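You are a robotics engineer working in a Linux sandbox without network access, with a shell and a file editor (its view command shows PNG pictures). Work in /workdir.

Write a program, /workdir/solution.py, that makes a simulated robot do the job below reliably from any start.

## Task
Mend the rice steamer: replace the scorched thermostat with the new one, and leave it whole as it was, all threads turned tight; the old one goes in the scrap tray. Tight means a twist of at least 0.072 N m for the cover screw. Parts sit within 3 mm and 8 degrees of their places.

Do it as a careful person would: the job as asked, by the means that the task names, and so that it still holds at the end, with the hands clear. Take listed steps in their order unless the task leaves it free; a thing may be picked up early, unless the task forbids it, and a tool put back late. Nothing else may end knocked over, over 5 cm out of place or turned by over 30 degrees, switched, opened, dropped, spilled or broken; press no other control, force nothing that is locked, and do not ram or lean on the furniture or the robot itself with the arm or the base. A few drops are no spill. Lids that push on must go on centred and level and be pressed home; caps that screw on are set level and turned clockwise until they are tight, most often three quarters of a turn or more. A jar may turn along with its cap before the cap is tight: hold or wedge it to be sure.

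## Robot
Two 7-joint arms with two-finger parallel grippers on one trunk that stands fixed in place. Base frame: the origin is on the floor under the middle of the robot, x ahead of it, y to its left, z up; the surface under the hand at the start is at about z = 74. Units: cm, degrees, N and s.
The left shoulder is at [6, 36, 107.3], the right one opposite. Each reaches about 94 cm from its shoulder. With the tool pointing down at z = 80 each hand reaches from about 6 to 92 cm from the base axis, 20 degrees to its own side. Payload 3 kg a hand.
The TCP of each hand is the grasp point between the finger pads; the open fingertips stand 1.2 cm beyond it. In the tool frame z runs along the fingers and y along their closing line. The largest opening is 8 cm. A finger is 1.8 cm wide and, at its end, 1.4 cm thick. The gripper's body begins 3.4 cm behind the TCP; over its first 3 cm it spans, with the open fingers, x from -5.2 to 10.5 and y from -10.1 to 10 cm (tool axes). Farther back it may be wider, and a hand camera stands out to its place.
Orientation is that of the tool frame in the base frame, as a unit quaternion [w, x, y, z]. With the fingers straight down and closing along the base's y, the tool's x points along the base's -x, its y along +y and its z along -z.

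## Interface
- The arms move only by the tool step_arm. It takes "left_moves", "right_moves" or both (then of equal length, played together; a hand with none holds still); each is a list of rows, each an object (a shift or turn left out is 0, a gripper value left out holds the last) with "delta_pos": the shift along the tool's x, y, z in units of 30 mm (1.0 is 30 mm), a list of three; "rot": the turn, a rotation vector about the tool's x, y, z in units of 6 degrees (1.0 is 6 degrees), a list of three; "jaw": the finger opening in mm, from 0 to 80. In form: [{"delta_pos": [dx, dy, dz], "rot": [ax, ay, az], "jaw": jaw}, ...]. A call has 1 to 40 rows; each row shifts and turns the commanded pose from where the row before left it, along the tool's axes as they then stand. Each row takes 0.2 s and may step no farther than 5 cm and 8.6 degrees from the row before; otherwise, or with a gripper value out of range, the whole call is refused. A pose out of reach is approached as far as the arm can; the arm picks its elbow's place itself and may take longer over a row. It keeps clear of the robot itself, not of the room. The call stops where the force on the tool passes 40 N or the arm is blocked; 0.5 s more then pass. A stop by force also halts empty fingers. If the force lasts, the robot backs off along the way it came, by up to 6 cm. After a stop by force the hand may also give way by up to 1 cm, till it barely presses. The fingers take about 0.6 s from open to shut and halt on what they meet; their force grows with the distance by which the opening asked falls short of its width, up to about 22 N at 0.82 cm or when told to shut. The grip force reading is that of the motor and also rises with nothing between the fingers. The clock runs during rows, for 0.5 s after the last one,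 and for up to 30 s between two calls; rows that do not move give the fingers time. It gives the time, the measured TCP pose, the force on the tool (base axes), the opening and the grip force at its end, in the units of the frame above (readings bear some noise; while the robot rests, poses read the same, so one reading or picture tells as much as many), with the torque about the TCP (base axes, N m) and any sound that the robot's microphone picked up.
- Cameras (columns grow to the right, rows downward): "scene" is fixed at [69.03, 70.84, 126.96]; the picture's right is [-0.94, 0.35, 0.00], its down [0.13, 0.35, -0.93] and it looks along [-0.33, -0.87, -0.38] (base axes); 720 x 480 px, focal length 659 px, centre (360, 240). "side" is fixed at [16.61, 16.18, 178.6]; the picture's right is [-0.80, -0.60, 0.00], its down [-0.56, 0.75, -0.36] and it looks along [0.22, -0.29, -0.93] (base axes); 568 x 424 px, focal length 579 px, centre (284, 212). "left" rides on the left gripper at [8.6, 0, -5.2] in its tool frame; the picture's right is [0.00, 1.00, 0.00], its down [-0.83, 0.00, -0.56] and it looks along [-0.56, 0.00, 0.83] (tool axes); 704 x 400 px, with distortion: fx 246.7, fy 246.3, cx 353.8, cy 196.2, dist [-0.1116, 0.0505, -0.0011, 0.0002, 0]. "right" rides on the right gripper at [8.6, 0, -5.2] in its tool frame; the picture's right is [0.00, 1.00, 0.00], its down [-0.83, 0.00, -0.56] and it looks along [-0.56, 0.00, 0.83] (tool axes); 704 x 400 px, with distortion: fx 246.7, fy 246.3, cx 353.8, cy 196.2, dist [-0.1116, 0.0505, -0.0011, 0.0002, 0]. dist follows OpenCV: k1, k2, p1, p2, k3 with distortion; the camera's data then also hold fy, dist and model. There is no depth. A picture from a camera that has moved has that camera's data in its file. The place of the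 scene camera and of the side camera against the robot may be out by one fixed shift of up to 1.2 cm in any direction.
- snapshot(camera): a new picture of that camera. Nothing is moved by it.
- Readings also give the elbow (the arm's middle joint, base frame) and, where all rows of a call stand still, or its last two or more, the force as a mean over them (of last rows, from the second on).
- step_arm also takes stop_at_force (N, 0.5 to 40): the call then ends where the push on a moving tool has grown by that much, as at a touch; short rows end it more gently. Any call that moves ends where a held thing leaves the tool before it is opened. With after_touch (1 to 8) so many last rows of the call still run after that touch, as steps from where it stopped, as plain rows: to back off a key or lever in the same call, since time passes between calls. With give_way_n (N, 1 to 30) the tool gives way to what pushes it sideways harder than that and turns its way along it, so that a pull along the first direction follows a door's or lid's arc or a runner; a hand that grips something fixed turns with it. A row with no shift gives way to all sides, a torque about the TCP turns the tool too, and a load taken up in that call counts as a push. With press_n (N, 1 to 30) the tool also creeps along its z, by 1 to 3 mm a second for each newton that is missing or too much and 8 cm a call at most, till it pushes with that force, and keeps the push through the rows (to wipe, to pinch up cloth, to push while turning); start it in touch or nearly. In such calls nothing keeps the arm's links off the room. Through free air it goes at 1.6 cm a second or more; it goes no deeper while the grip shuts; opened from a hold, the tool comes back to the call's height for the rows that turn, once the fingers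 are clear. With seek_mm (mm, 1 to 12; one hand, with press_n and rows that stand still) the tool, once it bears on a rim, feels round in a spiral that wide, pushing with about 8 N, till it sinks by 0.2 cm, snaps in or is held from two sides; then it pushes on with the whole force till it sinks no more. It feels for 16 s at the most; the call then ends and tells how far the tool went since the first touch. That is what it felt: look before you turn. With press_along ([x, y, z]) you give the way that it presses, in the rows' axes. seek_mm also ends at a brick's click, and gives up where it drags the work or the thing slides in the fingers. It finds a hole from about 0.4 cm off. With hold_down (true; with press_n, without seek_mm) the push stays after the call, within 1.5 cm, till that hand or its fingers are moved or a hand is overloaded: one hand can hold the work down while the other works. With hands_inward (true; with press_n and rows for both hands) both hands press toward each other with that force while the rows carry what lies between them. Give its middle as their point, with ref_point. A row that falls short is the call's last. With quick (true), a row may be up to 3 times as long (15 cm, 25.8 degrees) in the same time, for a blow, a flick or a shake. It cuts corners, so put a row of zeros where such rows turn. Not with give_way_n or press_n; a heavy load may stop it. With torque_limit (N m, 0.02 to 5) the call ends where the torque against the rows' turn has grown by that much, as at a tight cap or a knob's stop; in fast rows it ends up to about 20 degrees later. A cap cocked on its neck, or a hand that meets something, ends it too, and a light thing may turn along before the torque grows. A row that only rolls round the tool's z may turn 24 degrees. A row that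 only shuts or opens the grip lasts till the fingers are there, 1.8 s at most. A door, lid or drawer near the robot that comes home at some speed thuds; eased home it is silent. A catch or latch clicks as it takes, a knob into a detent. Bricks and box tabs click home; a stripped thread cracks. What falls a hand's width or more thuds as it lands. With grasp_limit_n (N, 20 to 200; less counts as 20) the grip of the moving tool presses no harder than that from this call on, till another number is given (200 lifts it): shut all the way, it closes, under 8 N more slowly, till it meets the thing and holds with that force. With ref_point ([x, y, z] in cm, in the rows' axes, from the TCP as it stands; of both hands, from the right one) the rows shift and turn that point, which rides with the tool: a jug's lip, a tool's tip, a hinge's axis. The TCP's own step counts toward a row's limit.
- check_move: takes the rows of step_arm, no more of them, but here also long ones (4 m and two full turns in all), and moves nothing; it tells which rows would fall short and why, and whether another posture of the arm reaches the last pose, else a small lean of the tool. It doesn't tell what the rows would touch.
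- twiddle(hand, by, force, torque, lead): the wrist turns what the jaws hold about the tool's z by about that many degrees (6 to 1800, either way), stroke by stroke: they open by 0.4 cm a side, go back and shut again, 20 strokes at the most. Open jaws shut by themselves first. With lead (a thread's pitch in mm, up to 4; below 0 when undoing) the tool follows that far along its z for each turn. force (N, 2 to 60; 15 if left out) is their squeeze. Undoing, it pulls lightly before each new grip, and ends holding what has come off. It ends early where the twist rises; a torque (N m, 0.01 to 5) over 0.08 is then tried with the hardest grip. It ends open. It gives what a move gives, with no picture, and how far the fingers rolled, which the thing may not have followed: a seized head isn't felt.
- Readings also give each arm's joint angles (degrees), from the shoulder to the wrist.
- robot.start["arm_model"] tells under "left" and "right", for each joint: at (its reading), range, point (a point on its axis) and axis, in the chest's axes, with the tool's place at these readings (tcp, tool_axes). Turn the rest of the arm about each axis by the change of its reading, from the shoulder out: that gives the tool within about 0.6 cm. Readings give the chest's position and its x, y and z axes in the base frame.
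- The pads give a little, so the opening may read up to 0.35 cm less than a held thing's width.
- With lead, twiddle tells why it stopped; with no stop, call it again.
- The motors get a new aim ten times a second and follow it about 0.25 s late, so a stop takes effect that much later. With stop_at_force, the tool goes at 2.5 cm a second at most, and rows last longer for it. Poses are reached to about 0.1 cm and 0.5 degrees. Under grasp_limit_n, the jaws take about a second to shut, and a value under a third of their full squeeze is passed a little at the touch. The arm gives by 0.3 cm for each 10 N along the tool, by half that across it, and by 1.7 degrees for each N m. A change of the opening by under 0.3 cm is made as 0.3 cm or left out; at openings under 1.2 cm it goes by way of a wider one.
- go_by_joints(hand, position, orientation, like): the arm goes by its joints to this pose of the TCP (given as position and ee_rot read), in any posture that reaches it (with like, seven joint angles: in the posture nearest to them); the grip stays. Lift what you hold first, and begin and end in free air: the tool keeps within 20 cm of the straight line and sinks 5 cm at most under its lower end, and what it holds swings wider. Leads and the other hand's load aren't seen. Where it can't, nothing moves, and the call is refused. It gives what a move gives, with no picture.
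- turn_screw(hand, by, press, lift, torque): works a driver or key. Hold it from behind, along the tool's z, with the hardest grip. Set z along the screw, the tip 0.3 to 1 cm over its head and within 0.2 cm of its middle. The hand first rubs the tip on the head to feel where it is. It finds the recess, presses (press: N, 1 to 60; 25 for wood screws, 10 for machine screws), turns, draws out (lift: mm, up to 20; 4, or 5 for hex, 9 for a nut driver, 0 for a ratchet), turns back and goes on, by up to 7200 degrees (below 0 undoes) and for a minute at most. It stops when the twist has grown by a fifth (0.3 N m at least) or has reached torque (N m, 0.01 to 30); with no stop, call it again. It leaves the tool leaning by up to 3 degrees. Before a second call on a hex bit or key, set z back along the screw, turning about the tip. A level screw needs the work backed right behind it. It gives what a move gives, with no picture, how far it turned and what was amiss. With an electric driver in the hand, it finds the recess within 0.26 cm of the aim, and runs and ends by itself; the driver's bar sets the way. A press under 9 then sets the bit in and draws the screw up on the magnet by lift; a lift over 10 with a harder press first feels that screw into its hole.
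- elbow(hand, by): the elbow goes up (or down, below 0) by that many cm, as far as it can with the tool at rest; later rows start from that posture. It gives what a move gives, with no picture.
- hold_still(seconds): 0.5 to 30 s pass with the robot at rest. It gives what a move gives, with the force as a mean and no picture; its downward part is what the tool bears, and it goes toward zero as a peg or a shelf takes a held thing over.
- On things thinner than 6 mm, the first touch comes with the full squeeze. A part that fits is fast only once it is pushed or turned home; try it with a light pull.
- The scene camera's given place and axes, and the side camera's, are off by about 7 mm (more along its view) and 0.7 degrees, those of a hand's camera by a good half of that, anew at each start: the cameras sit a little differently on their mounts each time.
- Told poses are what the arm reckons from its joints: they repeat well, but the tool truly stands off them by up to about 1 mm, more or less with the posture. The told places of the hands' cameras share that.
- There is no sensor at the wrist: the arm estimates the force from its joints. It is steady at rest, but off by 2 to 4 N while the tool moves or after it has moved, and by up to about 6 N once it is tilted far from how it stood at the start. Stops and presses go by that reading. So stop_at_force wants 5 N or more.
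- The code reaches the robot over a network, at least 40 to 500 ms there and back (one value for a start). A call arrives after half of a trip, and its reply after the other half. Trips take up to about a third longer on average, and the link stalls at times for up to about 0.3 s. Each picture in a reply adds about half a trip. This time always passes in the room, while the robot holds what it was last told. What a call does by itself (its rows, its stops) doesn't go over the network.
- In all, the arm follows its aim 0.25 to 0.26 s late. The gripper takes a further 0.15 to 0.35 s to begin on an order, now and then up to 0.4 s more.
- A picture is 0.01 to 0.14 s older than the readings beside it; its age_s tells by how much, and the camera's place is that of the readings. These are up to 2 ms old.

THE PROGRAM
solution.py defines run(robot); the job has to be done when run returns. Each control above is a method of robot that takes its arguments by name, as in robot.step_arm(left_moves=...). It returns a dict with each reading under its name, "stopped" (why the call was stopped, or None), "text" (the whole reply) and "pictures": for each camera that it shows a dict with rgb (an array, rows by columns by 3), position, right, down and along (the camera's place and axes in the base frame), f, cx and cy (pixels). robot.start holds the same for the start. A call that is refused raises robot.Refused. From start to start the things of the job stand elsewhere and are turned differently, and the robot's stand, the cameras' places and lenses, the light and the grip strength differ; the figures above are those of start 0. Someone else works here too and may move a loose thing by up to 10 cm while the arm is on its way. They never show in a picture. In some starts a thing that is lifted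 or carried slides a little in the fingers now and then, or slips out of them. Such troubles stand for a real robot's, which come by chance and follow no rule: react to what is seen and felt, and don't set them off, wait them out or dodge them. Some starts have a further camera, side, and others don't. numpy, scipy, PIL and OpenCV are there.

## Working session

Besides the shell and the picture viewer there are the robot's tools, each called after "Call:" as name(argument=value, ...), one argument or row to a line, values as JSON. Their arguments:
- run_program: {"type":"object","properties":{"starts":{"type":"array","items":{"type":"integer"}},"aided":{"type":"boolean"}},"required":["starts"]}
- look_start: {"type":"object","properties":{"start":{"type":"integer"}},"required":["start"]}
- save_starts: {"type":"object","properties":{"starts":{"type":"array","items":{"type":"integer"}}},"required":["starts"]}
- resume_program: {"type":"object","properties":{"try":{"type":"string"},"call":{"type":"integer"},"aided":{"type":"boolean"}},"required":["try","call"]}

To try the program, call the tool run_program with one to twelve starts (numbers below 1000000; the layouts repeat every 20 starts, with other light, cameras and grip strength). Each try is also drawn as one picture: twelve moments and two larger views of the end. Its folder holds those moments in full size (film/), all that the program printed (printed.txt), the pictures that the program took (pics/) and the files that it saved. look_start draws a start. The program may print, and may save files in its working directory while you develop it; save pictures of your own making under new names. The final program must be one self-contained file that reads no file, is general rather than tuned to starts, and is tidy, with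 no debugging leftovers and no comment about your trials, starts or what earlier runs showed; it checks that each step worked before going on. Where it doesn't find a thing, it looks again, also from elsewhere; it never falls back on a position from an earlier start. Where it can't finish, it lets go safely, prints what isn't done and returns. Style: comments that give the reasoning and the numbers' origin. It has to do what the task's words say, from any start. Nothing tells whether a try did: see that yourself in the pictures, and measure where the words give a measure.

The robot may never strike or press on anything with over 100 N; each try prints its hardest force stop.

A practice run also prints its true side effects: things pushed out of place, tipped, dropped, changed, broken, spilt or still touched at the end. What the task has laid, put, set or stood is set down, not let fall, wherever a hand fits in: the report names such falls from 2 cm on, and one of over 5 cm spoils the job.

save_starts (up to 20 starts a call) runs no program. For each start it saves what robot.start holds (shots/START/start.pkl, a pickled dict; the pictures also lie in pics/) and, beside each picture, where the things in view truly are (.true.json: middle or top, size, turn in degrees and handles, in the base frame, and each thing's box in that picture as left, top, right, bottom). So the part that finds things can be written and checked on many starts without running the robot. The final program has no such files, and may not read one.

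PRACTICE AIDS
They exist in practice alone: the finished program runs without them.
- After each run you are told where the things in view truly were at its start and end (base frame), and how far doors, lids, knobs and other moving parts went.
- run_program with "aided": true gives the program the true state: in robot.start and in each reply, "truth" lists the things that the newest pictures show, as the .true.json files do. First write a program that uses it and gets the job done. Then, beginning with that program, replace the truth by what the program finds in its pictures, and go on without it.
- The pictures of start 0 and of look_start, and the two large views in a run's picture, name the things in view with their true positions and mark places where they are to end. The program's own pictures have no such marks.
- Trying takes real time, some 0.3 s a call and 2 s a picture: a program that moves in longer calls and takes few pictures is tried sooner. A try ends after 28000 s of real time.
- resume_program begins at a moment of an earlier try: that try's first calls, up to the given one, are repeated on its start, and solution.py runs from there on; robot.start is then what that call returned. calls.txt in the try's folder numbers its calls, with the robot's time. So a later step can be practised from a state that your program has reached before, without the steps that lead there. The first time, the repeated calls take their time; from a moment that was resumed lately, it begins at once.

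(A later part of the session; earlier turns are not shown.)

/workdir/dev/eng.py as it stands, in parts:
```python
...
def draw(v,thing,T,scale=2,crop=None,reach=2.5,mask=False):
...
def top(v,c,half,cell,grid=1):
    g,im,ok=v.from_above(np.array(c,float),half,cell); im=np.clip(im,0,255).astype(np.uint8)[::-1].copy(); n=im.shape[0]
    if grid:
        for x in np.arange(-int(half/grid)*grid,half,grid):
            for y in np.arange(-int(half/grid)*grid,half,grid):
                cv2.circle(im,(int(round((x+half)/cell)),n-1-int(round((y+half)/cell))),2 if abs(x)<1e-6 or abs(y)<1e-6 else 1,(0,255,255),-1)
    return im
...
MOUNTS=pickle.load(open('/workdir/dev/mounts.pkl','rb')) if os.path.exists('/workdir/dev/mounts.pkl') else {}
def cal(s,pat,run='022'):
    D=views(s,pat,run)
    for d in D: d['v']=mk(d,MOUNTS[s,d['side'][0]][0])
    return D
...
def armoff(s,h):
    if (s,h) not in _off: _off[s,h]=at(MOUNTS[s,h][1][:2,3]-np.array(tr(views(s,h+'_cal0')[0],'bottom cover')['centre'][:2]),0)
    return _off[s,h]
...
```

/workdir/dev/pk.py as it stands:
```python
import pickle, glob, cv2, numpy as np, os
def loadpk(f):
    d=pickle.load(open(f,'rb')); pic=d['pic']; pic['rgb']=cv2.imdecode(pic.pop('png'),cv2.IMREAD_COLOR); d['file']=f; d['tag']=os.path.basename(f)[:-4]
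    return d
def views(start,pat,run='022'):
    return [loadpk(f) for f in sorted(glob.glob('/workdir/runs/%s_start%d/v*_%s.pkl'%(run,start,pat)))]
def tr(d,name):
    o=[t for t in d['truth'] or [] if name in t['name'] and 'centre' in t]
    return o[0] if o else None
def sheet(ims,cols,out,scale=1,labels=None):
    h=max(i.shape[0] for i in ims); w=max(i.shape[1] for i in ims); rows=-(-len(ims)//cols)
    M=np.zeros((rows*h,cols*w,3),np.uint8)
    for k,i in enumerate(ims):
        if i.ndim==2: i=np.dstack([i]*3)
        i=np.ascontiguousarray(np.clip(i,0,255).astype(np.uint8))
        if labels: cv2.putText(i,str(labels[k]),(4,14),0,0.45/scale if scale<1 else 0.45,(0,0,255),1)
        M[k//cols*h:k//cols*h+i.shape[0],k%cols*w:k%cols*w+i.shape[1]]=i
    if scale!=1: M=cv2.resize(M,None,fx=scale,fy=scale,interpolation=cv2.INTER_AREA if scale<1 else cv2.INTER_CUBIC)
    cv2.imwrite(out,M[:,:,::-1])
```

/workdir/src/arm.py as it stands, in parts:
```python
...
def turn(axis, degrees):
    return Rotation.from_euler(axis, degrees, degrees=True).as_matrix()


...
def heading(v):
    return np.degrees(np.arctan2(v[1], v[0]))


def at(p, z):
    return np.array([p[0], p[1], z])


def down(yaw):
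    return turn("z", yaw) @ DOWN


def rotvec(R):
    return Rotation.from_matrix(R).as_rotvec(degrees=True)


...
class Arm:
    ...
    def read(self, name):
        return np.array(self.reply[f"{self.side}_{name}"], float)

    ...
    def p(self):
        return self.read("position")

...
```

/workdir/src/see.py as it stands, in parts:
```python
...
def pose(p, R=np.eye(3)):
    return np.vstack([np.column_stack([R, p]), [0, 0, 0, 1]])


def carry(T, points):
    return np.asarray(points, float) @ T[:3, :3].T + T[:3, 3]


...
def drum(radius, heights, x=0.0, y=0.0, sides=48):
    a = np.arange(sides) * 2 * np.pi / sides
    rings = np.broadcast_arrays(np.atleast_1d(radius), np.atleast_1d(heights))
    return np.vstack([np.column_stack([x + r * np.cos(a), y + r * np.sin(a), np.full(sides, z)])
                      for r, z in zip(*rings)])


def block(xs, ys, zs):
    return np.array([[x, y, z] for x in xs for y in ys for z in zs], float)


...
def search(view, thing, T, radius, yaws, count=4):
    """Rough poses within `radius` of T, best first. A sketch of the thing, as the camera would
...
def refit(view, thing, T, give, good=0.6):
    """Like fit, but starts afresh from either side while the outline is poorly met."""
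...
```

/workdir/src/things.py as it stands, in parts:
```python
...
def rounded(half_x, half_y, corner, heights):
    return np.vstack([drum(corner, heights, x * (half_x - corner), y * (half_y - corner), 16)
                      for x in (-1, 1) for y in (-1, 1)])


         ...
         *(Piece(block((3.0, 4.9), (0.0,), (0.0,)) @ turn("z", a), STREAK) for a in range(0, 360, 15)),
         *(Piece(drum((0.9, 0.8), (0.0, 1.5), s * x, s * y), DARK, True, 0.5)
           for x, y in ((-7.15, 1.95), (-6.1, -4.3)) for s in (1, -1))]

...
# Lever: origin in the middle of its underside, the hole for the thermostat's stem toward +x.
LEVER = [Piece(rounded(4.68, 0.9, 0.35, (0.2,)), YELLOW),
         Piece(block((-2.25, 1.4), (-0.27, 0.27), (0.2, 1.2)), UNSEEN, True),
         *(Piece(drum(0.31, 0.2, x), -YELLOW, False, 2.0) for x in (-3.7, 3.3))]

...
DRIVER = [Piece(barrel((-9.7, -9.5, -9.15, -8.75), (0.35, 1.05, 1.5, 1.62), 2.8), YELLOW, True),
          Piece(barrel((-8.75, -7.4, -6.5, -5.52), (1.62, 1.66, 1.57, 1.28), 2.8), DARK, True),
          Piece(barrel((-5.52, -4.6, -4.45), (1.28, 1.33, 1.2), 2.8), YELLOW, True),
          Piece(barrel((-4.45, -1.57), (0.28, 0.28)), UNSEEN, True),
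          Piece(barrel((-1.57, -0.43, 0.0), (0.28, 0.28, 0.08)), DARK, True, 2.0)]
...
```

```bash
cd /workdir/dev && ls ../runs/022_start2 | head -100 | tr '\n' ' ' && python3 -c "
from eng import *
ims=[];lab=[]
for pat in ('r_overview2','r_open','r_spring','r_springheld1','r_newclean','r_oldplaced'):
    d=views(2,pat)[-1]; ims.append(d['pic']['rgb']); lab.append(d['tag'])
sheet(ims,2,'../pics/a.png',1,lab)
"; cat ../runs/022_start2/calls.txt | head -20
```

```text
calls.txt film film.png pics printed.txt solution.py v001_r_overview.pkl v002_r_overview2.pkl v003_r_cal0.pkl v004_r_cal1.pkl v005_r_cal2.pkl v006_r_cal3.pkl v007_r_cal4.pkl v008_r_cal5.pkl v009_l_cal0.pkl v010_l_cal1.pkl v011_l_cal2.pkl v012_l_cal3.pkl v013_l_cal4.pkl v014_l_cal5.pkl v015_l_battens.pkl v016_r_driver.pkl v017_r_drvheld0.pkl v018_r_drvheld1.pkl v019_r_drvheld2.pkl v020_l_offer.pkl v021_l_offer2.pkl v022_r_given.pkl v023_l_taken.pkl v024_l_tip.pkl v025_l_tiptouch.pkl v026_l_stroke0.pkl v027_l_stroke0.pkl v028_l_stroke0.pkl v029_l_done0.pkl v030_l_stroke1.pkl v031_l_stroke1.pkl v032_l_stroke1.pkl v033_l_done1.pkl v034_r_offered.pkl v035_r_drvlay.pkl v036_r_drvlaid.pkl v037_l_cover.pkl v038_l_coverheld0.pkl v039_l_coverheld1.pkl v040_l_coverheld2.pkl v041_l_coverdown.pkl v042_l_coverplaced.pkl v043_r_open.pkl v044_r_open.pkl v045_r_lever.pkl v046_r_leverheld0.pkl v047_r_leverheld1.pkl v048_r_leverheld2.pkl v049_r_leverdown.pkl v050_r_leverplaced.pkl v051_r_spring.pkl v052_r_springheld0.pkl v053_r_springheld1.pkl v054_r_newclean.pkl v055_r_springheld2.pkl v056_r_springdown.pkl v057_r_springplaced.pkl v058_r_old.pkl v059_r_oldheld0.pkl v060_r_oldheld1.pkl v061_r_tray.pkl v062_r_oldheld2.pkl v063_r_olddown.pkl v064_r_oldplaced.pkl v065_r_well.pkl v066_r_new.pkl v067_r_newheld0.pkl v068_r_newheld1.pkl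 v069_r_newheld2.pkl v070_r_newdown.pkl v071_r_newplaced.pkl v072_r_lever2.pkl v073_r_lever2held0.pkl v074_r_lever2held1.pkl v075_r_lever2held2.pkl v076_r_lever2down.pkl v077_r_lever2placed.pkl v078_l_open.pkl v079_l_cover2.pkl v080_l_cover2held0.pkl v081_l_cover2held1.pkl v082_l_cover2held2.pkl v083_l_cover2down.pkl v084_l_cover2placed.pkl v085_r_driver.pkl v086_r_drvheld0.pkl v087_r_drvheld1.pkl v088_r_drvheld2.pkl v089_l_offer.pkl v090_l_offer2.pkl v091_r_given.pkl v092_l_taken.pkl v093_l_tip.pkl v094_l_tiptouch.pkl 1 1.4 s step_arm
2 3.4 s step_arm
3 3.4 s snapshot
4 5.0 s step_arm
5 5.0 s snapshot
6 7.1 s step_arm
7 7.1 s snapshot
8 9.0 s step_arm
9 9.0 s snapshot
10 11.1 s step_arm
11 11.1 s snapshot
12 13.0 s step_arm
13 13.0 s snapshot
14 15.1 s step_arm
15 15.1 s snapshot
16 16.8 s step_arm
17 16.8 s snapshot
18 21.3 s step_arm
19 23.4 s step_arm
20 23.5 s snapshot
```

View /workdir/pics/a.png

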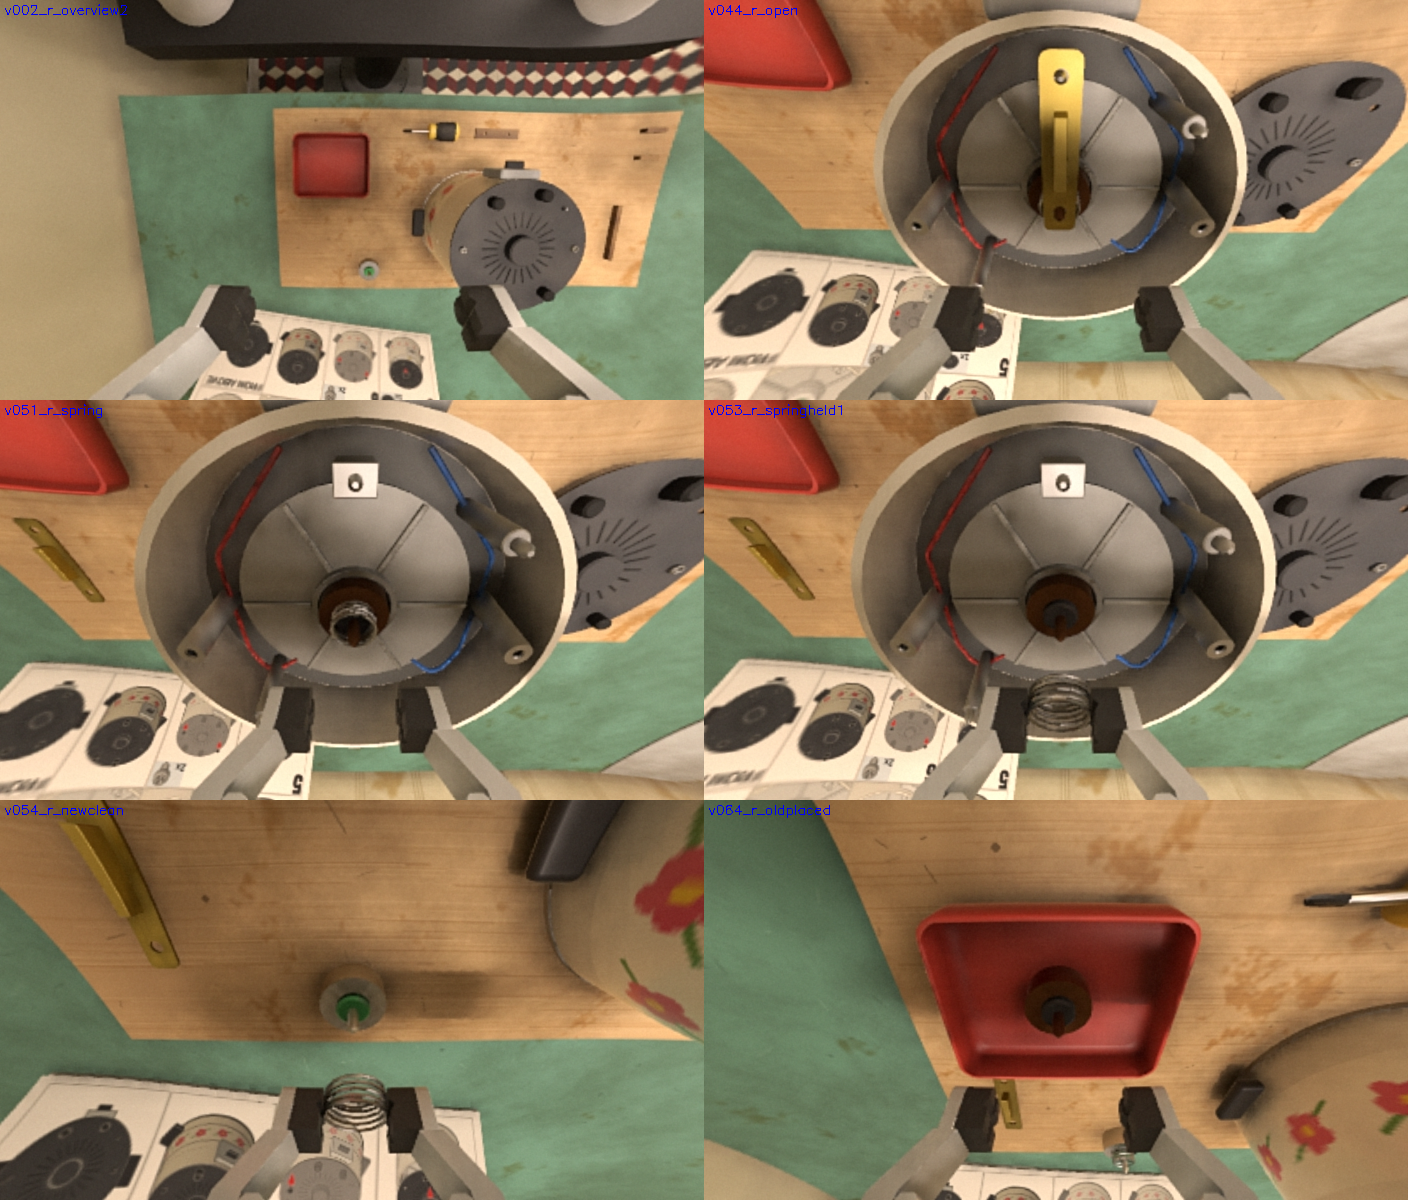

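```bash
cd /workdir/dev && df -h /workdir | tail -1 && du -sh ../runs && ls ../runs/022_start2/pics | head -5 && python3 -c "
from eng import *
d=views(2,'l_battens')[0]; print(d['snap'].keys()); print(d['snap']['text'][:300])
ims=[];lab=[]
for s in (2,7):
    d=cal(s,'l_battens')[0]; S=MOUNTS[s,'l'][1][:3,3]; ims.append(d['pic']['rgb']); lab.append(d['tag'])
    ims.append(top(d['v'],at(S+[2.5,23.5,0],76.2),14,0.07,2)); lab.append('top')
for pat in ('r_drvheld1','r_offered'):
    d=views(2,pat)[-1]; ims.append(d['pic']['rgb']); lab.append(d['tag'])
sheet(ims,2,'../pics/a.png',1,lab)
"; grep -h -B1 "slow" ../runs/022_start*/printed.txt | grep -v "^--" | sed -E 's/, -?[0-9]+\.0\)//g; s/\(//g' | cut -c1-150 | head -70
```

```text
/dev/vda        252G  2.5G   79G   4% /
1006M	../runs
000_left.json
000_left.png
000_right.json
000_right.png
000_scene.json
dict_keys(['stopped', 'text', 'taken'])
taken
    2 0.0 [57.6, 16.0, 90.2] 79.0 [-1.4  0.4 -0.1] -179.9 stopped in row 14 left hand): the torque grew by the amount
    slow [0.09, 0.15, 0.16, 0.17, 0.13, 0.26, 0.21, 0.18, 0.19, 0.27, 0.16, 0.26, 0.3, 0.29] 0.0
    3 0.02 [57.6, 16.1, 90.2] -4.0 [-0.5 -0.5  0.3] 6.2 stopped in row 8 left hand): the torque grew by the amount 
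    slow [0.02, -0.05, 0.28, 0.27, 0.29, 0.04, -0.04, -0.02, 0.14, 0.08, 0.06, 0.08, 0.03, 0.03] -0.04
    8 -0.22 [57.6, 16.0, 90.0] 131.0 [ 0.1 -1.2  1.7] -134.5 stopped in row 14 left hand): the torque grew by the amount
    slow [-0.05, 0.2, 0.31, 0.33, 0.37] -0.2
    7 -5.8 [54.6, -5.9, 75.6] 103.0 [3.  4.7 2.3] 118.8 stopped in row 1 right hand): the arm was blocked forearm 
    slow [-0.11, -0.21, -0.16, 0.03, 0.04, 0.12, 0.0, 0.03, 0.05, 0.1, 0.14, -0.01, -0.04, 0.02] -6.18
    8 -7.87 [53.2, -5.1, 75.6] -93.0 [ 0.9  0.1 -0.4] 101.5 stopped in row 3 left hand): the torque grew by the amount 
    slow [0.06, 0.17, 0.09, 0.08, 0.09, 0.25, 0.12, 0.12, 0.15, 0.19, -0.05, 0.0, 0.24, 0.17] -8.58
    9 -7.67 [53.3, -5.1, 75.6] -92.0 [4.6 2.4 4. ] 113.1 stopped in row 3 left hand): the torque grew by the amount 
    slow [-0.21, -0.01, 0.04, -0.09, 0.62, 0.68] -7.97
    0 -5.78 [38.7, -8.5, 75.6] 42.0 [ 5.3 -0.8  1. ] -139.4 stopped in row 14 left hand): the torque grew by the amount
    slow [-0.13, -0.07, 0.22, 0.0, 0.07, 0.07, 0.06, 0.09, -0.12, -0.01, 0.0, -0.23, -0.08, -0.08] -9.72
    5 -0.15 [57.4, 16.1, 90.1] 18.0 [-0.3 -1.8 -3. ] -144.5 stopped in row 13 left hand): the torque grew by the amount
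    slow [0.08, -0.02, 0.02, 0.05, 0.3, -0.03, 0.07, 0.22, -0.01, -0.11, 0.03, 0.0, 0.12, 0.22] -0.17
    7 -0.25 [57.4, 16.1, 90.0] 49.0 [-0.7 -0.2 -1.3] -64.8 stopped in row 10 left hand): the torque grew by the amount
    slow [0.05, -0.05, -0.05, 0.13, 0.03, 0.11, 0.04, -0.05, -0.19, 0.16, 0.02, 0.07, 0.14, 0.13] -0.26
    9 -0.36 [57.4, 16.1, 89.9] 49.0 [-2.  -1.8 -2. ] -77.5 stopped in row 11 left hand): the torque grew by the amount
    slow [0.29, 0.34, 0.62, 0.41] -0.36
    0 0.03 [57.9, 1.4, 90.3] -174.0 [-0.3 -1.8 -0.5] -12.7 stopped in row 7 left hand): the torque grew by the amount 
    slow [0.29, 0.44, 0.43, 0.37] 0.03
    6 0.12 [57.9, 16.1, 90.0] 35.0 [-1.  -0.3 -0.3] 50.0 stopped in row 4 left hand): the torque grew by the amount 
    slow [0.14, 0.07, 0.14, 0.15, 0.13, 0.14, 0.0, 0.09, -0.05, -0.09, 0.06, -0.16, -0.19, -0.01] 0.11
    7 0.12 [58.0, 16.1, 89.9] -137.0 [ 1.2  0.5 -1.6] 7.6 stopped in row 7 left hand): the torque grew by the amount 
    slow [0.17, -0.11, -0.09, -0.08, 0.06, 0.07, 0.14, 0.01, 0.17, 0.17, 0.06, 0.02, 0.05, 0.04] 0.1
    8 0.07 [58.0, 16.1, 89.9] -37.0 [ 0.  -0.6 -0.5] -66.3 stopped in row 11 left hand): the torque grew by the amount
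    slow [0.1, 0.15, 0.33, 0.22, 0.31] 0.03
    2 0.32 [57.9, 1.2, 90.2] -58.0 [-0.8 -0.5 -1.6] 24.6 stopped in row 6 left hand): the torque grew by the amount 
    slow [0.09, 0.06, 0.16, 0.12, 0.1, 0.12, -0.09, -0.06, -0.09, -0.07, -0.06, -0.01, -0.03, -0.05] 0.28
    5 0.19 [57.9, 1.2, 90.1] 116.0 [-0.4 -0.4 -0.7] 100.4 stopped in row 3 left hand): the torque grew by the amount 
    slow [0.16, 0.13, 0.09, 0.12, 0.24, 0.22, 0.17, 0.1, 0.14, 0.26, 0.13, 0.15, 0.14, 0.2] 0.17
    8 0.02 [58.0, 1.2, 90.0] -66.0 [-1.3 -0.3  0.1] 101.3 stopped in row 3 left hand): the torque grew by the amount 
    slow [0.12, 0.06, -0.01, 0.03, 0.02, 0.06, 0.03, -0.06, 0.01, -0.05, 0.09, 0.07, 0.04, 0.04] 0.01
    10 -0.08 [58.0, 1.2, 89.9] -75.0 [ 0.5 -0.9 -2.2] 2.9 stopped in row 8 left hand): the torque grew by the amount 
    slow [-0.12, 0.02, 0.36, 0.45, 0.52] -0.1
    8 0.07 [47.9, 21.0, 89.9] -60.0 [-0.9  0.   0.8] 39.1 stopped in row 5 left hand): the torque grew by the amount 
    slow [0.03, 0.07, 0.13, -0.03, -0.01, -0.02, -0.06, -0.06, -0.08, 0.01, -0.09, 0.04, -0.04, -0.07] 0.04
    9 0.06 [48.0, 21.0, 89.9] 167.0 [-0.5  0.3  0.1] 39.6 stopped in row 6 left hand): the torque grew by the amount 
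    slow [0.1, 0.12, 0.11, 0.1, 0.23, 0.23, 0.2, 0.22, 0.4] 0.05
    8 0.1 [47.8, 6.4, 89.9] -74.0 [-1.7  0.4  0. ] -142.0 stopped in row 14 left hand): the torque grew by the amount
    slow [0.08, 0.1, 0.39, 0.42, 0.42] 0.1
    1 -3.64 [48.0, 15.7, 88.5] 178.0 [ 0.5  0.9 -2.5] 49.8 stopped in row 4 left hand): the torque grew by the amount 
    slow [0.11, 0.22, 0.19, 0.14, 0.16, 0.19, 0.27, 0.28, 0.36] -6.32
    1 -0.64 [52.6, 1.1, 90.0] -106.0 [-0.1 -1.1 -3.5] 72.8 stopped in row 3 left hand): the torque grew by the amount 
    slow [0.19, 0.18, 0.19, 0.13, 0.09, 0.18, 0.16, 0.06, 0.21, 0.24, 0.14, 0.13, 0.17, 0.08] -5.17
    3 -16.32 [77.0, -11.7, 74.4] -91.0 [-0.1 -2.1 -2.3] 66.5 stopped in row 4 left hand): the torque grew by the amount 
    slow [0.21, 0.16, 0.06, 0.12, 0.16, 0.25, 0.1, 0.05, 0.2, 0.21, 0.18, 0.18, 0.21, 0.29] -19.63
    6 -20.33 [77.0, -11.7, 74.4] -91.0 [-1.8  0.1 -4.1] 98.7 stopped in row 3 left hand): the torque grew by the amount 
    slow [0.09, 0.0, -0.04, -0.06, 0.04, 0.0, -0.04, 0.1, 0.07, 0.02, 0.06, 0.07, 0.08, 0.15] -20.6
    7 -20.7 [77.0, -11.7, 74.4] -91.0 [ 2.   0.  -2.1] -122.4 stopped in row 14 left hand): the force on the tool passed 
    slow [0.01, 0.12, 0.05, 0.09, 0.1, 0.13, 0.2, 0.17, 0.24, 0.23, 0.12, 0.1, 0.08, 0.07] -20.51
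    11 -20.59 [77.0, -11.7, 74.4] -91.0 [ 1.5 -1.1 -3.6] 94.8 stopped in row 4 left hand): the torque grew by the amount 
    slow [0.08, 0.17, 0.03, 0.13, 0.18, 0.19, 0.11, 0.18, 0.16, 0.03, 0.04, -0.02, 0.06, 0.02] -20.6
    12 -20.52 [77.0, -11.7, 74.4] -91.0 [ 1.1 -1.2 -2.1] -12.6 stopped in row 8 left hand): the torque grew by the amount 
    slow [-0.04, 0.07, -0.17, -0.07, -0.04, 0.2, 0.2, 0.11, 0.18, 0.2, 0.12, 0.15, 0.16, 0.3] -20.44
    7 0.07 [52.9, 16.1, 89.9] -62.0 [ 0.2 -0.2 -0.2] -50.6 stopped in row 9 left hand): the torque grew by the amount 
    slow [0.06, 0.38, 0.38, 0.37] 0.07
    8 0.03 [52.7, 1.3, 89.9] 33.0 [-0.2  1.3  0.4] 66.8 stopped in row 4 left hand): the torque grew by the amount 
    slow [-0.07, 0.04, 0.14, 0.37, 0.17, 0.11, 0.29, 0.29, 0.47] 0.01
    8 0.07 [57.9, 21.1, 89.9] 166.0 [ 0.8 -0.6 -0.2] -8.9 stopped in row 7 left hand): the torque grew by the amount 
    slow [0.21, 0.27, 0.22, 0.28, 0.17, 0.29, 0.34] 0.06
    8 0.08 [57.8, 6.1, 89.9] -144.0 [ 0.9 -0.8  0.1] -27.9 stopped in row 8 left hand): the torque grew by the amount 
    slow [0.05, 0.31, 0.41, 0.45] 0.07
    7 0.03 [47.9, 21.1, 89.9] -114.0 [ 1.4 -0.5 -1. ] -108.1 stopped in row 11 left hand): the torque grew by the amount
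    slow [0.06, 0.1, 0.15, 0.14, 0.15, 0.22, 0.29, 0.37] 0.03
    7 -0.02 [47.7, 6.3, 89.9] -48.0 [ 0.3 -0.9 -0.8] -19.6 stopped in row 8 left hand): the torque grew by the amount 
    slow [-0.04, 0.14, 0.23, 0.14, 0.23, 0.34, 0.37] -0.01
```

View /workdir/pics/a.png

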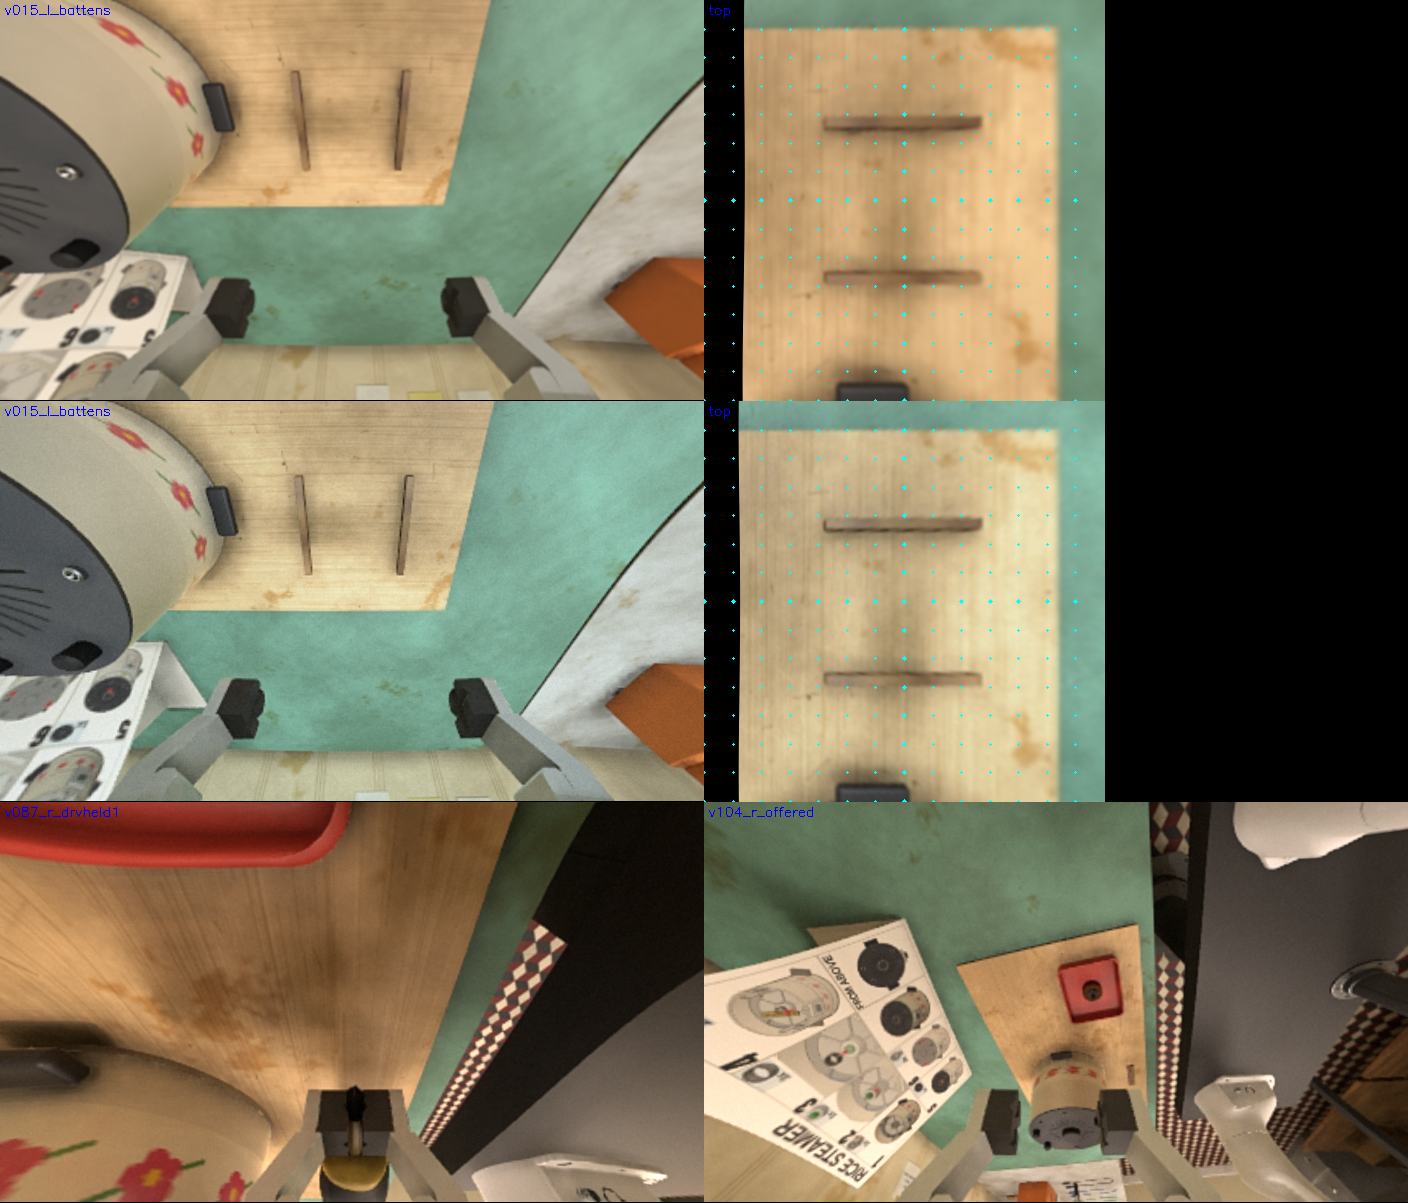

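```bash
cd /workdir/dev && python3 -c "
from eng import *
ims=[];lab=[]
for s,pat,k in ((2,'r_offered',0),(5,'r_offered',0),(9,'r_offered',0),(2,'l_offer',0),(2,'r_given',0),(5,'r_drvheld2',0)):
    d=views(s,pat)[k]; ims.append(d['pic']['rgb']); lab.append(d['tag']); print(d['tag'],d['p'],d['R'][:,2])
for s in (2,5,7,9,14,18):
    for d in views(s,'r_offered'): print(s,d['tag'],d['p'],d['R'][:,2])
sheet(ims,2,'../pics/a.png',0.8,lab)
print(d['snap']['taken'])
"
```

```text
v034_r_offered [ 42.14 -19.56 111.69] [ 0.    0.34 -0.94]
v034_r_offered [ 44.81  -5.74 111.63] [-0.    0.7  -0.71]
v034_r_offered [ 43.81 -11.32 111.44] [ 0.    0.58 -0.82]
v020_l_offer [ 44.89   9.21 114.47] [-0.   -0.71 -0.71]
v022_r_given [ 45.01  -5.73 111.69] [-0.    0.7  -0.71]
v019_r_drvheld2 [ 44.94   0.07 105.88] [ 0.    0.71 -0.7 ]
2 v034_r_offered [ 42.14 -19.56 111.69] [ 0.    0.34 -0.94]
2 v104_r_offered [ 40.14 -30.11 112.03] [ 0. -0. -1.]
5 v034_r_offered [ 44.81  -5.74 111.63] [-0.    0.7  -0.71]
5 v103_r_offered [ 40.04 -30.   112.06] [-0.  0. -1.]
7 v034_r_offered [ 44.97  -5.7  111.65] [-0.    0.7  -0.71]
7 v103_r_offered [ 44.94  -5.67 111.61] [ 0.    0.7  -0.71]
9 v034_r_offered [ 43.81 -11.32 111.44] [ 0.    0.58 -0.82]
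9 v104_r_offered [ 42.06 -20.59 111.89] [ 0.01  0.31 -0.95]
14 v034_r_offered [ 45.02  -5.67 111.55] [ 0.    0.7  -0.71]
14 v102_r_offered [ 40.35 -28.9  112.03] [-0.    0.04 -1.  ]
18 v034_r_offered [ 44.93  -5.71 111.65] [-0.    0.7  -0.71]
18 v104_r_offered [ 44.91  -5.67 111.54] [-0.    0.7  -0.71]
```

View /workdir/pics/a.png

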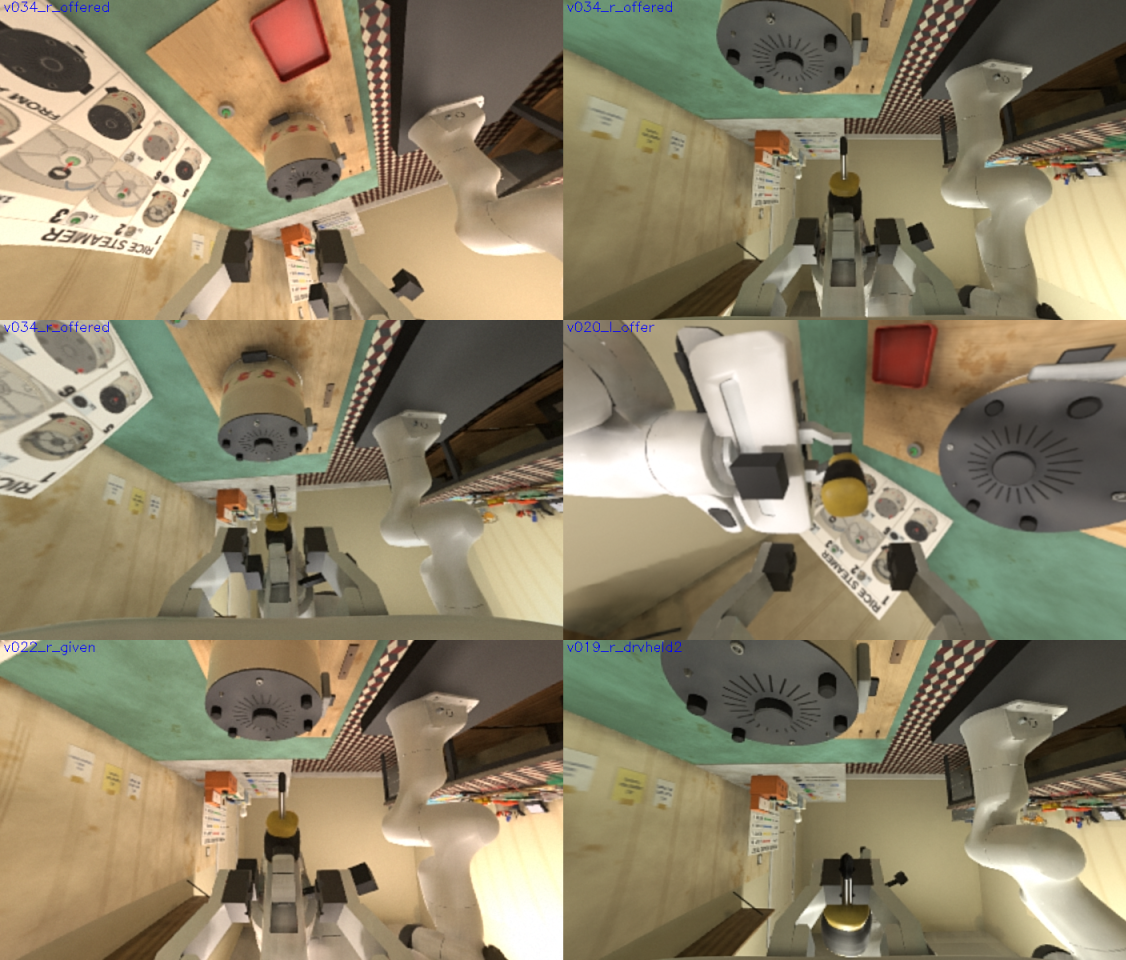

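```bash
cd /workdir && python3 - <<'E'
import re
s=open('src/things.py').read()
s=s.replace("""*(Piece(drum((0.9, 0.8), (0.0, 1.5), s * x, s * y), DARK, True, 0.5)
           for x, y in ((-7.15, 1.95), (-6.1, -4.3)) for s in (1, -1))]""","""*(Piece(drum((0.8, 0.78), (0.0, 1.32), s * x, s * y), DARK, True, 0.5)
           for x, y in ((-7.2, 2.02), (-6.22, -4.2)) for s in (1, -1))]""")
s=s.replace("rounded(4.68, 0.9, 0.35, (0.2,))","rounded(4.71, 0.9, 0.4, (0.0, 0.23))")
s=s.replace("drum(0.31, 0.2, x), -YELLOW, False, 2.0) for x in (-3.7, 3.3)","drum(0.26, 0.1, x), -YELLOW, False, 2.0) for x in (-3.68, 3.3)")
s+="""BATTENS = [Piece(block((-5.5, 5.5), (y - 0.35, y + 0.35), (0.0, 1.0)), DARK) for y in (-5.35, 5.35)]
"""
open('src/things.py','w').write(s)
E
cd dev && cat > t_hand.py <<'E'
from eng import *
def moved(thing,H): return [p._replace(cloud=carry(H,p.cloud)) for p in thing]
S=(1,2,5,7,9,14,18)
G=pose([-1.85,0,0.44],turn('x',180)); H=np.linalg.inv(G)
PASS=pose([45,0,106.],turn('x',45)@down(90))@H
ims=[];lab=[]
for s in S:
    for d in cal(s,'r_drvheld[12]'):
        t=tr(d,'driver'); rel=d['R'].T@(np.array(t['centre'])-d['p']); v=d['v']
        T,q=refit(v,moved(DRIVER,H),v.tool,[.3,.1,.3,0,5,1],0.6); D=np.linalg.inv(v.tool)@T
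        print(s,d['tag'],'true c',rel,'fit c',carry(D@H,[-4.9,0,0]),'rot',rotvec(D[:3,:3]),'q %.2f'%q)
        if s in(2,7) and d['tag'][-1]=='1': ims.append(draw(v,moved(DRIVER,H),T,2,(200,150))); lab.append(d['tag'])
for pat in ('l_offer','r_given'):
  for s in S:
    for d in cal(s,pat):
        t=tr(d,'driver'); v=d['v']
        T,q=refit(v,DRIVER,PASS,[.3,.3,.3,0,0,0],0.5)
        print(s,d['tag'],'err c',carry(T,[-4.9,0,0])-t['centre']-armoff(s,pat[0]),'nominal',carry(PASS,[-4.9,0,0])-t['centre']-armoff(s,pat[0]),'q %.2f'%q)
        if s in(2,): ims.append(draw(v,DRIVER,T,2,(200,150))); lab.append(d['tag'])
for s in (1,2,3,4,5,6,7,8,9,10,14,18):
    d=cal(s,'l_battens')[0]; v=d['v']; C=MOUNTS[s,'l'][1][:3,3]
    F=[fit([v],BATTENS,c,[1,1,0,0,0,5])[:2] for c in search(v,BATTENS,pose(at(C+[0,20,0],75.2)),12,list(range(-90,90,10)),6)]
    F.sort(key=lambda f:-f[1]); print(s,F[0][0][:2,3]-C[:2],'%.1f'%heading(F[0][0][:3,0]),np.array([f[1] for f in F]))
sheet(ims,3,'../pics/a.png',1,lab)
E
python3 t_hand.py
```

```text
1 v018_r_drvheld1 true c [-3.06 -0.    0.17] fit c [-3.26  0.11  0.52] rot [ 0.    0.34 -1.67] q 0.24
1 v019_r_drvheld2 true c [-3.04 -0.01  0.22] fit c [-3.14  0.12  0.57] rot [ 0.    0.87 -1.52] q 0.23
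1 v087_r_drvheld1 true c [-2.94  0.03  0.16] fit c [-3.17  0.06  0.48] rot [ 0.    0.59 -1.27] q 0.26
1 v088_r_drvheld2 true c [-2.93 -0.01  0.12] fit c [-2.98  0.11  0.5 ] rot [ 0.01  1.42 -1.71] q 0.22
2 v018_r_drvheld1 true c [-3.04  0.01  0.21] fit c [-3.03  0.03  0.52] rot [ 0.01  1.6  -1.3 ] q 0.20
2 v019_r_drvheld2 true c [-3.1   0.04  0.19] fit c [-2.8   0.01  0.65] rot [ 0.    5.15 -0.69] q 0.16
2 v087_r_drvheld1 true c [-3.    0.01  0.08] fit c [-3.21  0.    0.44] rot [-0.    0.33 -0.89] q 0.19
2 v088_r_drvheld2 true c [-3.03  0.06 -0.01] fit c [-2.89  0.11  0.56] rot [ 0.02  4.03 -1.92] q 0.17
5 v018_r_drvheld1 true c [-2.96 -0.02  0.08] fit c [-3.    0.06  0.43] rot [0.   1.15 0.14] q 0.20
5 v019_r_drvheld2 true c [-2.93 -0.07  0.09] fit c [-2.77  0.07  0.56] rot [-0.    5.74 -0.39] q 0.15
5 v087_r_drvheld1 true c [-2.96 -0.06  0.09] fit c [-2.96  0.03  0.5 ] rot [-0.01  1.21  0.4 ] q 0.24
5 v088_r_drvheld2 true c [-2.94 -0.03  0.15] fit c [-3.09  0.01  0.57] rot [0.   1.23 0.62] q 0.19
7 v018_r_drvheld1 true c [-3.    0.03  0.12] fit c [-3.35 -0.07  0.63] rot [ 0.   -1.03 -0.6 ] q 0.31
7 v019_r_drvheld2 true c [-3.   -0.05  0.17] fit c [-3.    0.    0.45] rot [-0.    0.67 -1.06] q 0.22
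7 v087_r_drvheld1 true c [-2.97 -0.06  0.2 ] fit c [-3.37 -0.07  0.73] rot [ 0.02 -0.4  -0.58] q 0.34
7 v088_r_drvheld2 true c [-2.98 -0.08  0.13] fit c [-2.96 -0.1   0.47] rot [-0.    1.05 -0.25] q 0.20
9 v018_r_drvheld1 true c [-2.91  0.04  0.07] fit c [-2.93 -0.09  0.55] rot [0.  1.6 0.2] q 0.25
9 v019_r_drvheld2 true c [-2.88  0.04  0.14] fit c [-2.97  0.07  0.74] rot [ 0.03  5.49 -0.89] q 0.18
9 v088_r_drvheld1 true c [-3.03  0.    0.15] fit c [-2.92 -0.13  0.51] rot [-0.    1.94  0.65] q 0.23
9 v089_r_drvheld2 true c [-3.02  0.03  0.15] fit c [-2.9   0.05  0.66] rot [-0.02  6.32 -0.6 ] q 0.18
14 v018_r_drvheld1 true c [-2.96 -0.02  0.13] fit c [-2.94  0.08  0.53] rot [-0.    1.4  -0.29] q 0.23
14 v019_r_drvheld2 true c [-2.98 -0.03  0.1 ] fit c [-3.37  0.15  0.74] rot [ 0.    1.1  -0.78] q 0.27
14 v087_r_drvheld1 true c [-2.91 -0.    0.91] fit c [-3.1   0.09  0.62] rot [-0.    0.41 -0.19] q 0.27
14 v088_r_drvheld2 true c [-2.97  0.01  0.91] fit c [-3.13  0.12  0.71] rot [-0.    2.04 -0.61] q 0.25
18 v018_r_drvheld1 true c [-3.03 -0.08  0.1 ] fit c [-3.2  -0.07  0.53] rot [0.   0.18 0.09] q 0.21
18 v019_r_drvheld2 true c [-3.04 -0.02  0.06] fit c [-2.67  0.01  0.49] rot [-0.02  6.14 -0.58] q 0.19
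18 v087_r_drvheld1 true c [-2.9  -0.03  0.15] fit c [-3.07 -0.08  0.56] rot [-0.01  0.4  -0.2 ] q 0.32
18 v088_r_drvheld2 true c [-3.   -0.05  0.1 ] fit c [-3.56 -0.02  0.82] rot [-0.    0.74 -0.91] q 0.20
1 v020_l_offer err c [ 0.16  0.04 -0.36] nominal [-0.04  0.09 -0.05] q 0.85
1 v089_l_offer err c [ 0.08  0.11 -0.39] nominal [-0.14  0.19 -0.05] q 0.81
2 v020_l_offer err c [ 0.17 -0.01 -0.45] nominal [-0.13 -0.04 -0.15] q 0.81
2 v089_l_offer err c [ 0.22  0.04 -0.45] nominal [-0.03  0.16 -0.25] q 0.82
5 v020_l_offer err c [ 0.11 -0.01 -0.37] nominal [ 0.05  0.26 -0.05] q 0.80
5 v089_l_offer err c [ 0.12 -0.04 -0.44] nominal [ 0.05  0.26 -0.15] q 0.82
7 v020_l_offer err c [ 0.1   0.05 -0.35] nominal [-0.17  0.37 -0.15] q 0.81
7 v089_l_offer err c [ 0.09 -0.05 -0.44] nominal [-0.17  0.27 -0.15] q 0.79
9 v020_l_offer err c [ 0.15  0.01 -0.41] nominal [ 0.09  0.43 -0.05] q 0.82
9 v090_l_offer err c [ 0.15  0.   -0.41] nominal [ 0.09  0.33 -0.15] q 0.89
14 v020_l_offer err c [ 0.18  0.   -0.4 ] nominal [ 0.    0.31 -0.15] q 0.81
14 v089_l_offer err c [ 0.24 -0.46  0.12] nominal [ 0.1  -0.19  0.45] q 0.83
18 v020_l_offer err c [ 0.21  0.03 -0.39] nominal [-0.    0.34 -0.25] q 0.73
18 v089_l_offer err c [ 0.13 -0.05 -0.41] nominal [-0.1   0.34 -0.15] q 0.74
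1 v022_r_given err c [-0.01  0.07 -0.03] nominal [-0.01  0.15 -0.05] q 0.76
1 v091_r_given err c [-0.02  0.01 -0.12] nominal [-0.11  0.15 -0.15] q 0.77
2 v022_r_given err c [ 0.15 -0.11 -0.12] nominal [-0.05  0.02 -0.15] q 0.74
2 v091_r_given err c [ 0.07 -0.08 -0.15] nominal [-0.05  0.12 -0.25] q 0.79
5 v022_r_given err c [-0.01  0.09 -0.07] nominal [ 0.12  0.43 -0.05] q 0.79
5 v091_r_given err c [ 0.01  0.09 -0.1 ] nominal [ 0.12  0.33 -0.05] q 0.74
7 v022_r_given err c [-0.01  0.33 -0.19] nominal [-0.13  0.38 -0.15] q 0.69
7 v091_r_given err c [ 0.02  0.21 -0.11] nominal [-0.13  0.38 -0.05] q 0.73
9 v022_r_given err c [-0.    0.34 -0.13] nominal [ 0.03  0.59 -0.05] q 0.76
9 v092_r_given err c [-0.01  0.16 -0.06] nominal [ 0.03  0.39 -0.15] q 0.79
14 v022_r_given err c [ 0.    0.21 -0.18] nominal [ 0.13  0.3  -0.15] q 0.77
14 v091_r_given err c [ 0.05 -0.37  0.34] nominal [ 0.23 -0.2   0.45] q 0.78
18 v022_r_given err c [ 0.03  0.1  -0.15] nominal [-0.04  0.42 -0.25] q 0.76
18 v091_r_given err c [ 0.05  0.23 -0.18] nominal [-0.04  0.42 -0.25] q 0.78
1 [ 2.44 23.56] -0.0 [0.53 0.42 0.42 0.4  0.33 0.3 ]
2 [ 2.42 23.48] -0.0 [0.51 0.39 0.37 0.36 0.33 0.28]
3 [ 2.43 23.46] 0.3 [0.55 0.44 0.43 0.35 0.34 0.3 ]
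4 [ 2.48 23.59] 0.2 [0.54 0.44 0.43 0.4  0.35 0.28]
5 [ 2.46 23.53] -0.3 [0.53 0.42 0.41 0.33 0.33 0.27]
6 [ 2.5  23.51] -0.1 [0.53 0.41 0.4  0.34 0.32 0.23]
7 [ 2.43 23.51] -0.2 [0.49 0.39 0.37 0.36 0.31 0.29]
8 [ 2.41 23.49] -0.4 [0.53 0.42 0.41 0.32 0.3  0.27]
9 [ 2.39 23.48] -0.2 [0.52 0.42 0.4  0.38 0.33 0.29]
10 [ 2.48 23.5 ] 0.2 [0.51 0.41 0.41 0.32 0.31 0.28]
14 [ 2.46 23.46] 0.5 [0.51 0.39 0.38 0.32 0.31 0.28]
18 [ 2.27 23.15] 2.7 [0.49 0.41 0.41 0.36 0.35 0.29]
```

```bash
cd /workdir/dev && cp ../pics/a.png ../pics/b.png; python3 t_fine.py
```

```text
cover stroke               n 62 mean [ 0.   -0.02  0.    0.    0.    0.21] sd [0.03 0.03 0.   0.   0.   0.34] max [0.07 0.09 0.   0.   0.   1.02] q min 0.79 med 0.89
cover hover 6dof           n 27 mean [-0.02 -0.01  0.    0.09 -0.01  0.2 ] sd [0.03 0.03 0.02 0.09 0.06 0.3 ] max [0.06 0.08 0.03 0.26 0.12 0.69] q min 0.93 med 0.95
cover held                 n 42 mean [-0.03  0.01  0.02  0.07 -0.05  0.3 ] sd [0.04 0.04 0.03 0.29 0.2  0.28] max [0.09 0.07 0.09 0.79 0.4  0.78] q min 0.90 med 0.94
steamer                    n 55 mean [ 0.02 -0.02  0.    0.    0.   -0.01] sd [0.02 0.03 0.   0.   0.   0.29] max [0.06 0.08 0.   0.   0.   0.68] q min 0.81 med 0.86
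steamer w part             n 12 mean [ 0.03 -0.02  0.    0.    0.   -0.01] sd [0.02 0.03 0.   0.   0.   0.33] max [0.06 0.06 0.   0.   0.   0.64] q min 0.75 med 0.87
lever in                   n 26 mean [ 0.01 -0.01 -0.04  0.15  0.49  0.04] sd [0.08 0.04 0.11 0.68 1.13 0.35] max [0.28 0.11 0.28 2.22 3.19 0.92] q min 0.58 med 0.76
lever board                n 13 mean [-0.01 -0.01  0.    0.    0.    0.01] sd [0.04 0.04 0.   0.   0.   0.3 ] max [0.09 0.06 0.   0.   0.   0.52] q min 0.83 med 0.98
lever held                 n 39 mean [ 0.04 -0.01 -0.02  0.    0.36  0.02] sd [0.08 0.04 0.06 0.   0.81 0.33] max [0.3  0.08 0.18 0.01 4.29 0.96] q min 0.51 med 0.92
new board                  n 14 mean [-0.01 -0.02  0.    0.    0.    0.  ] sd [0.06 0.03 0.   0.   0.   0.  ] max [0.19 0.09 0.   0.   0.   0.  ] q min 0.73 med 0.87
old well                   n 14 mean [-0.06 -0.04  0.    0.    0.    0.  ] sd [0.04 0.03 0.   0.   0.   0.  ] max [0.12 0.09 0.   0.   0.   0.  ] q min 0.53 med 0.65
old tray                   n  7 mean [-0.   -0.02  0.    0.    0.    0.  ] sd [0.04 0.03 0.   0.   0.   0.  ] max [0.05 0.06 0.   0.   0.   0.  ] q min 0.56 med 0.66
old held                   n 18 mean [-0.14 -0.    0.06  0.   -3.42  0.  ] sd [0.09 0.05 0.06 0.   6.13 0.  ] max [ 0.33  0.12  0.18  0.   13.13  0.  ] q min 0.52 med 0.67
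```

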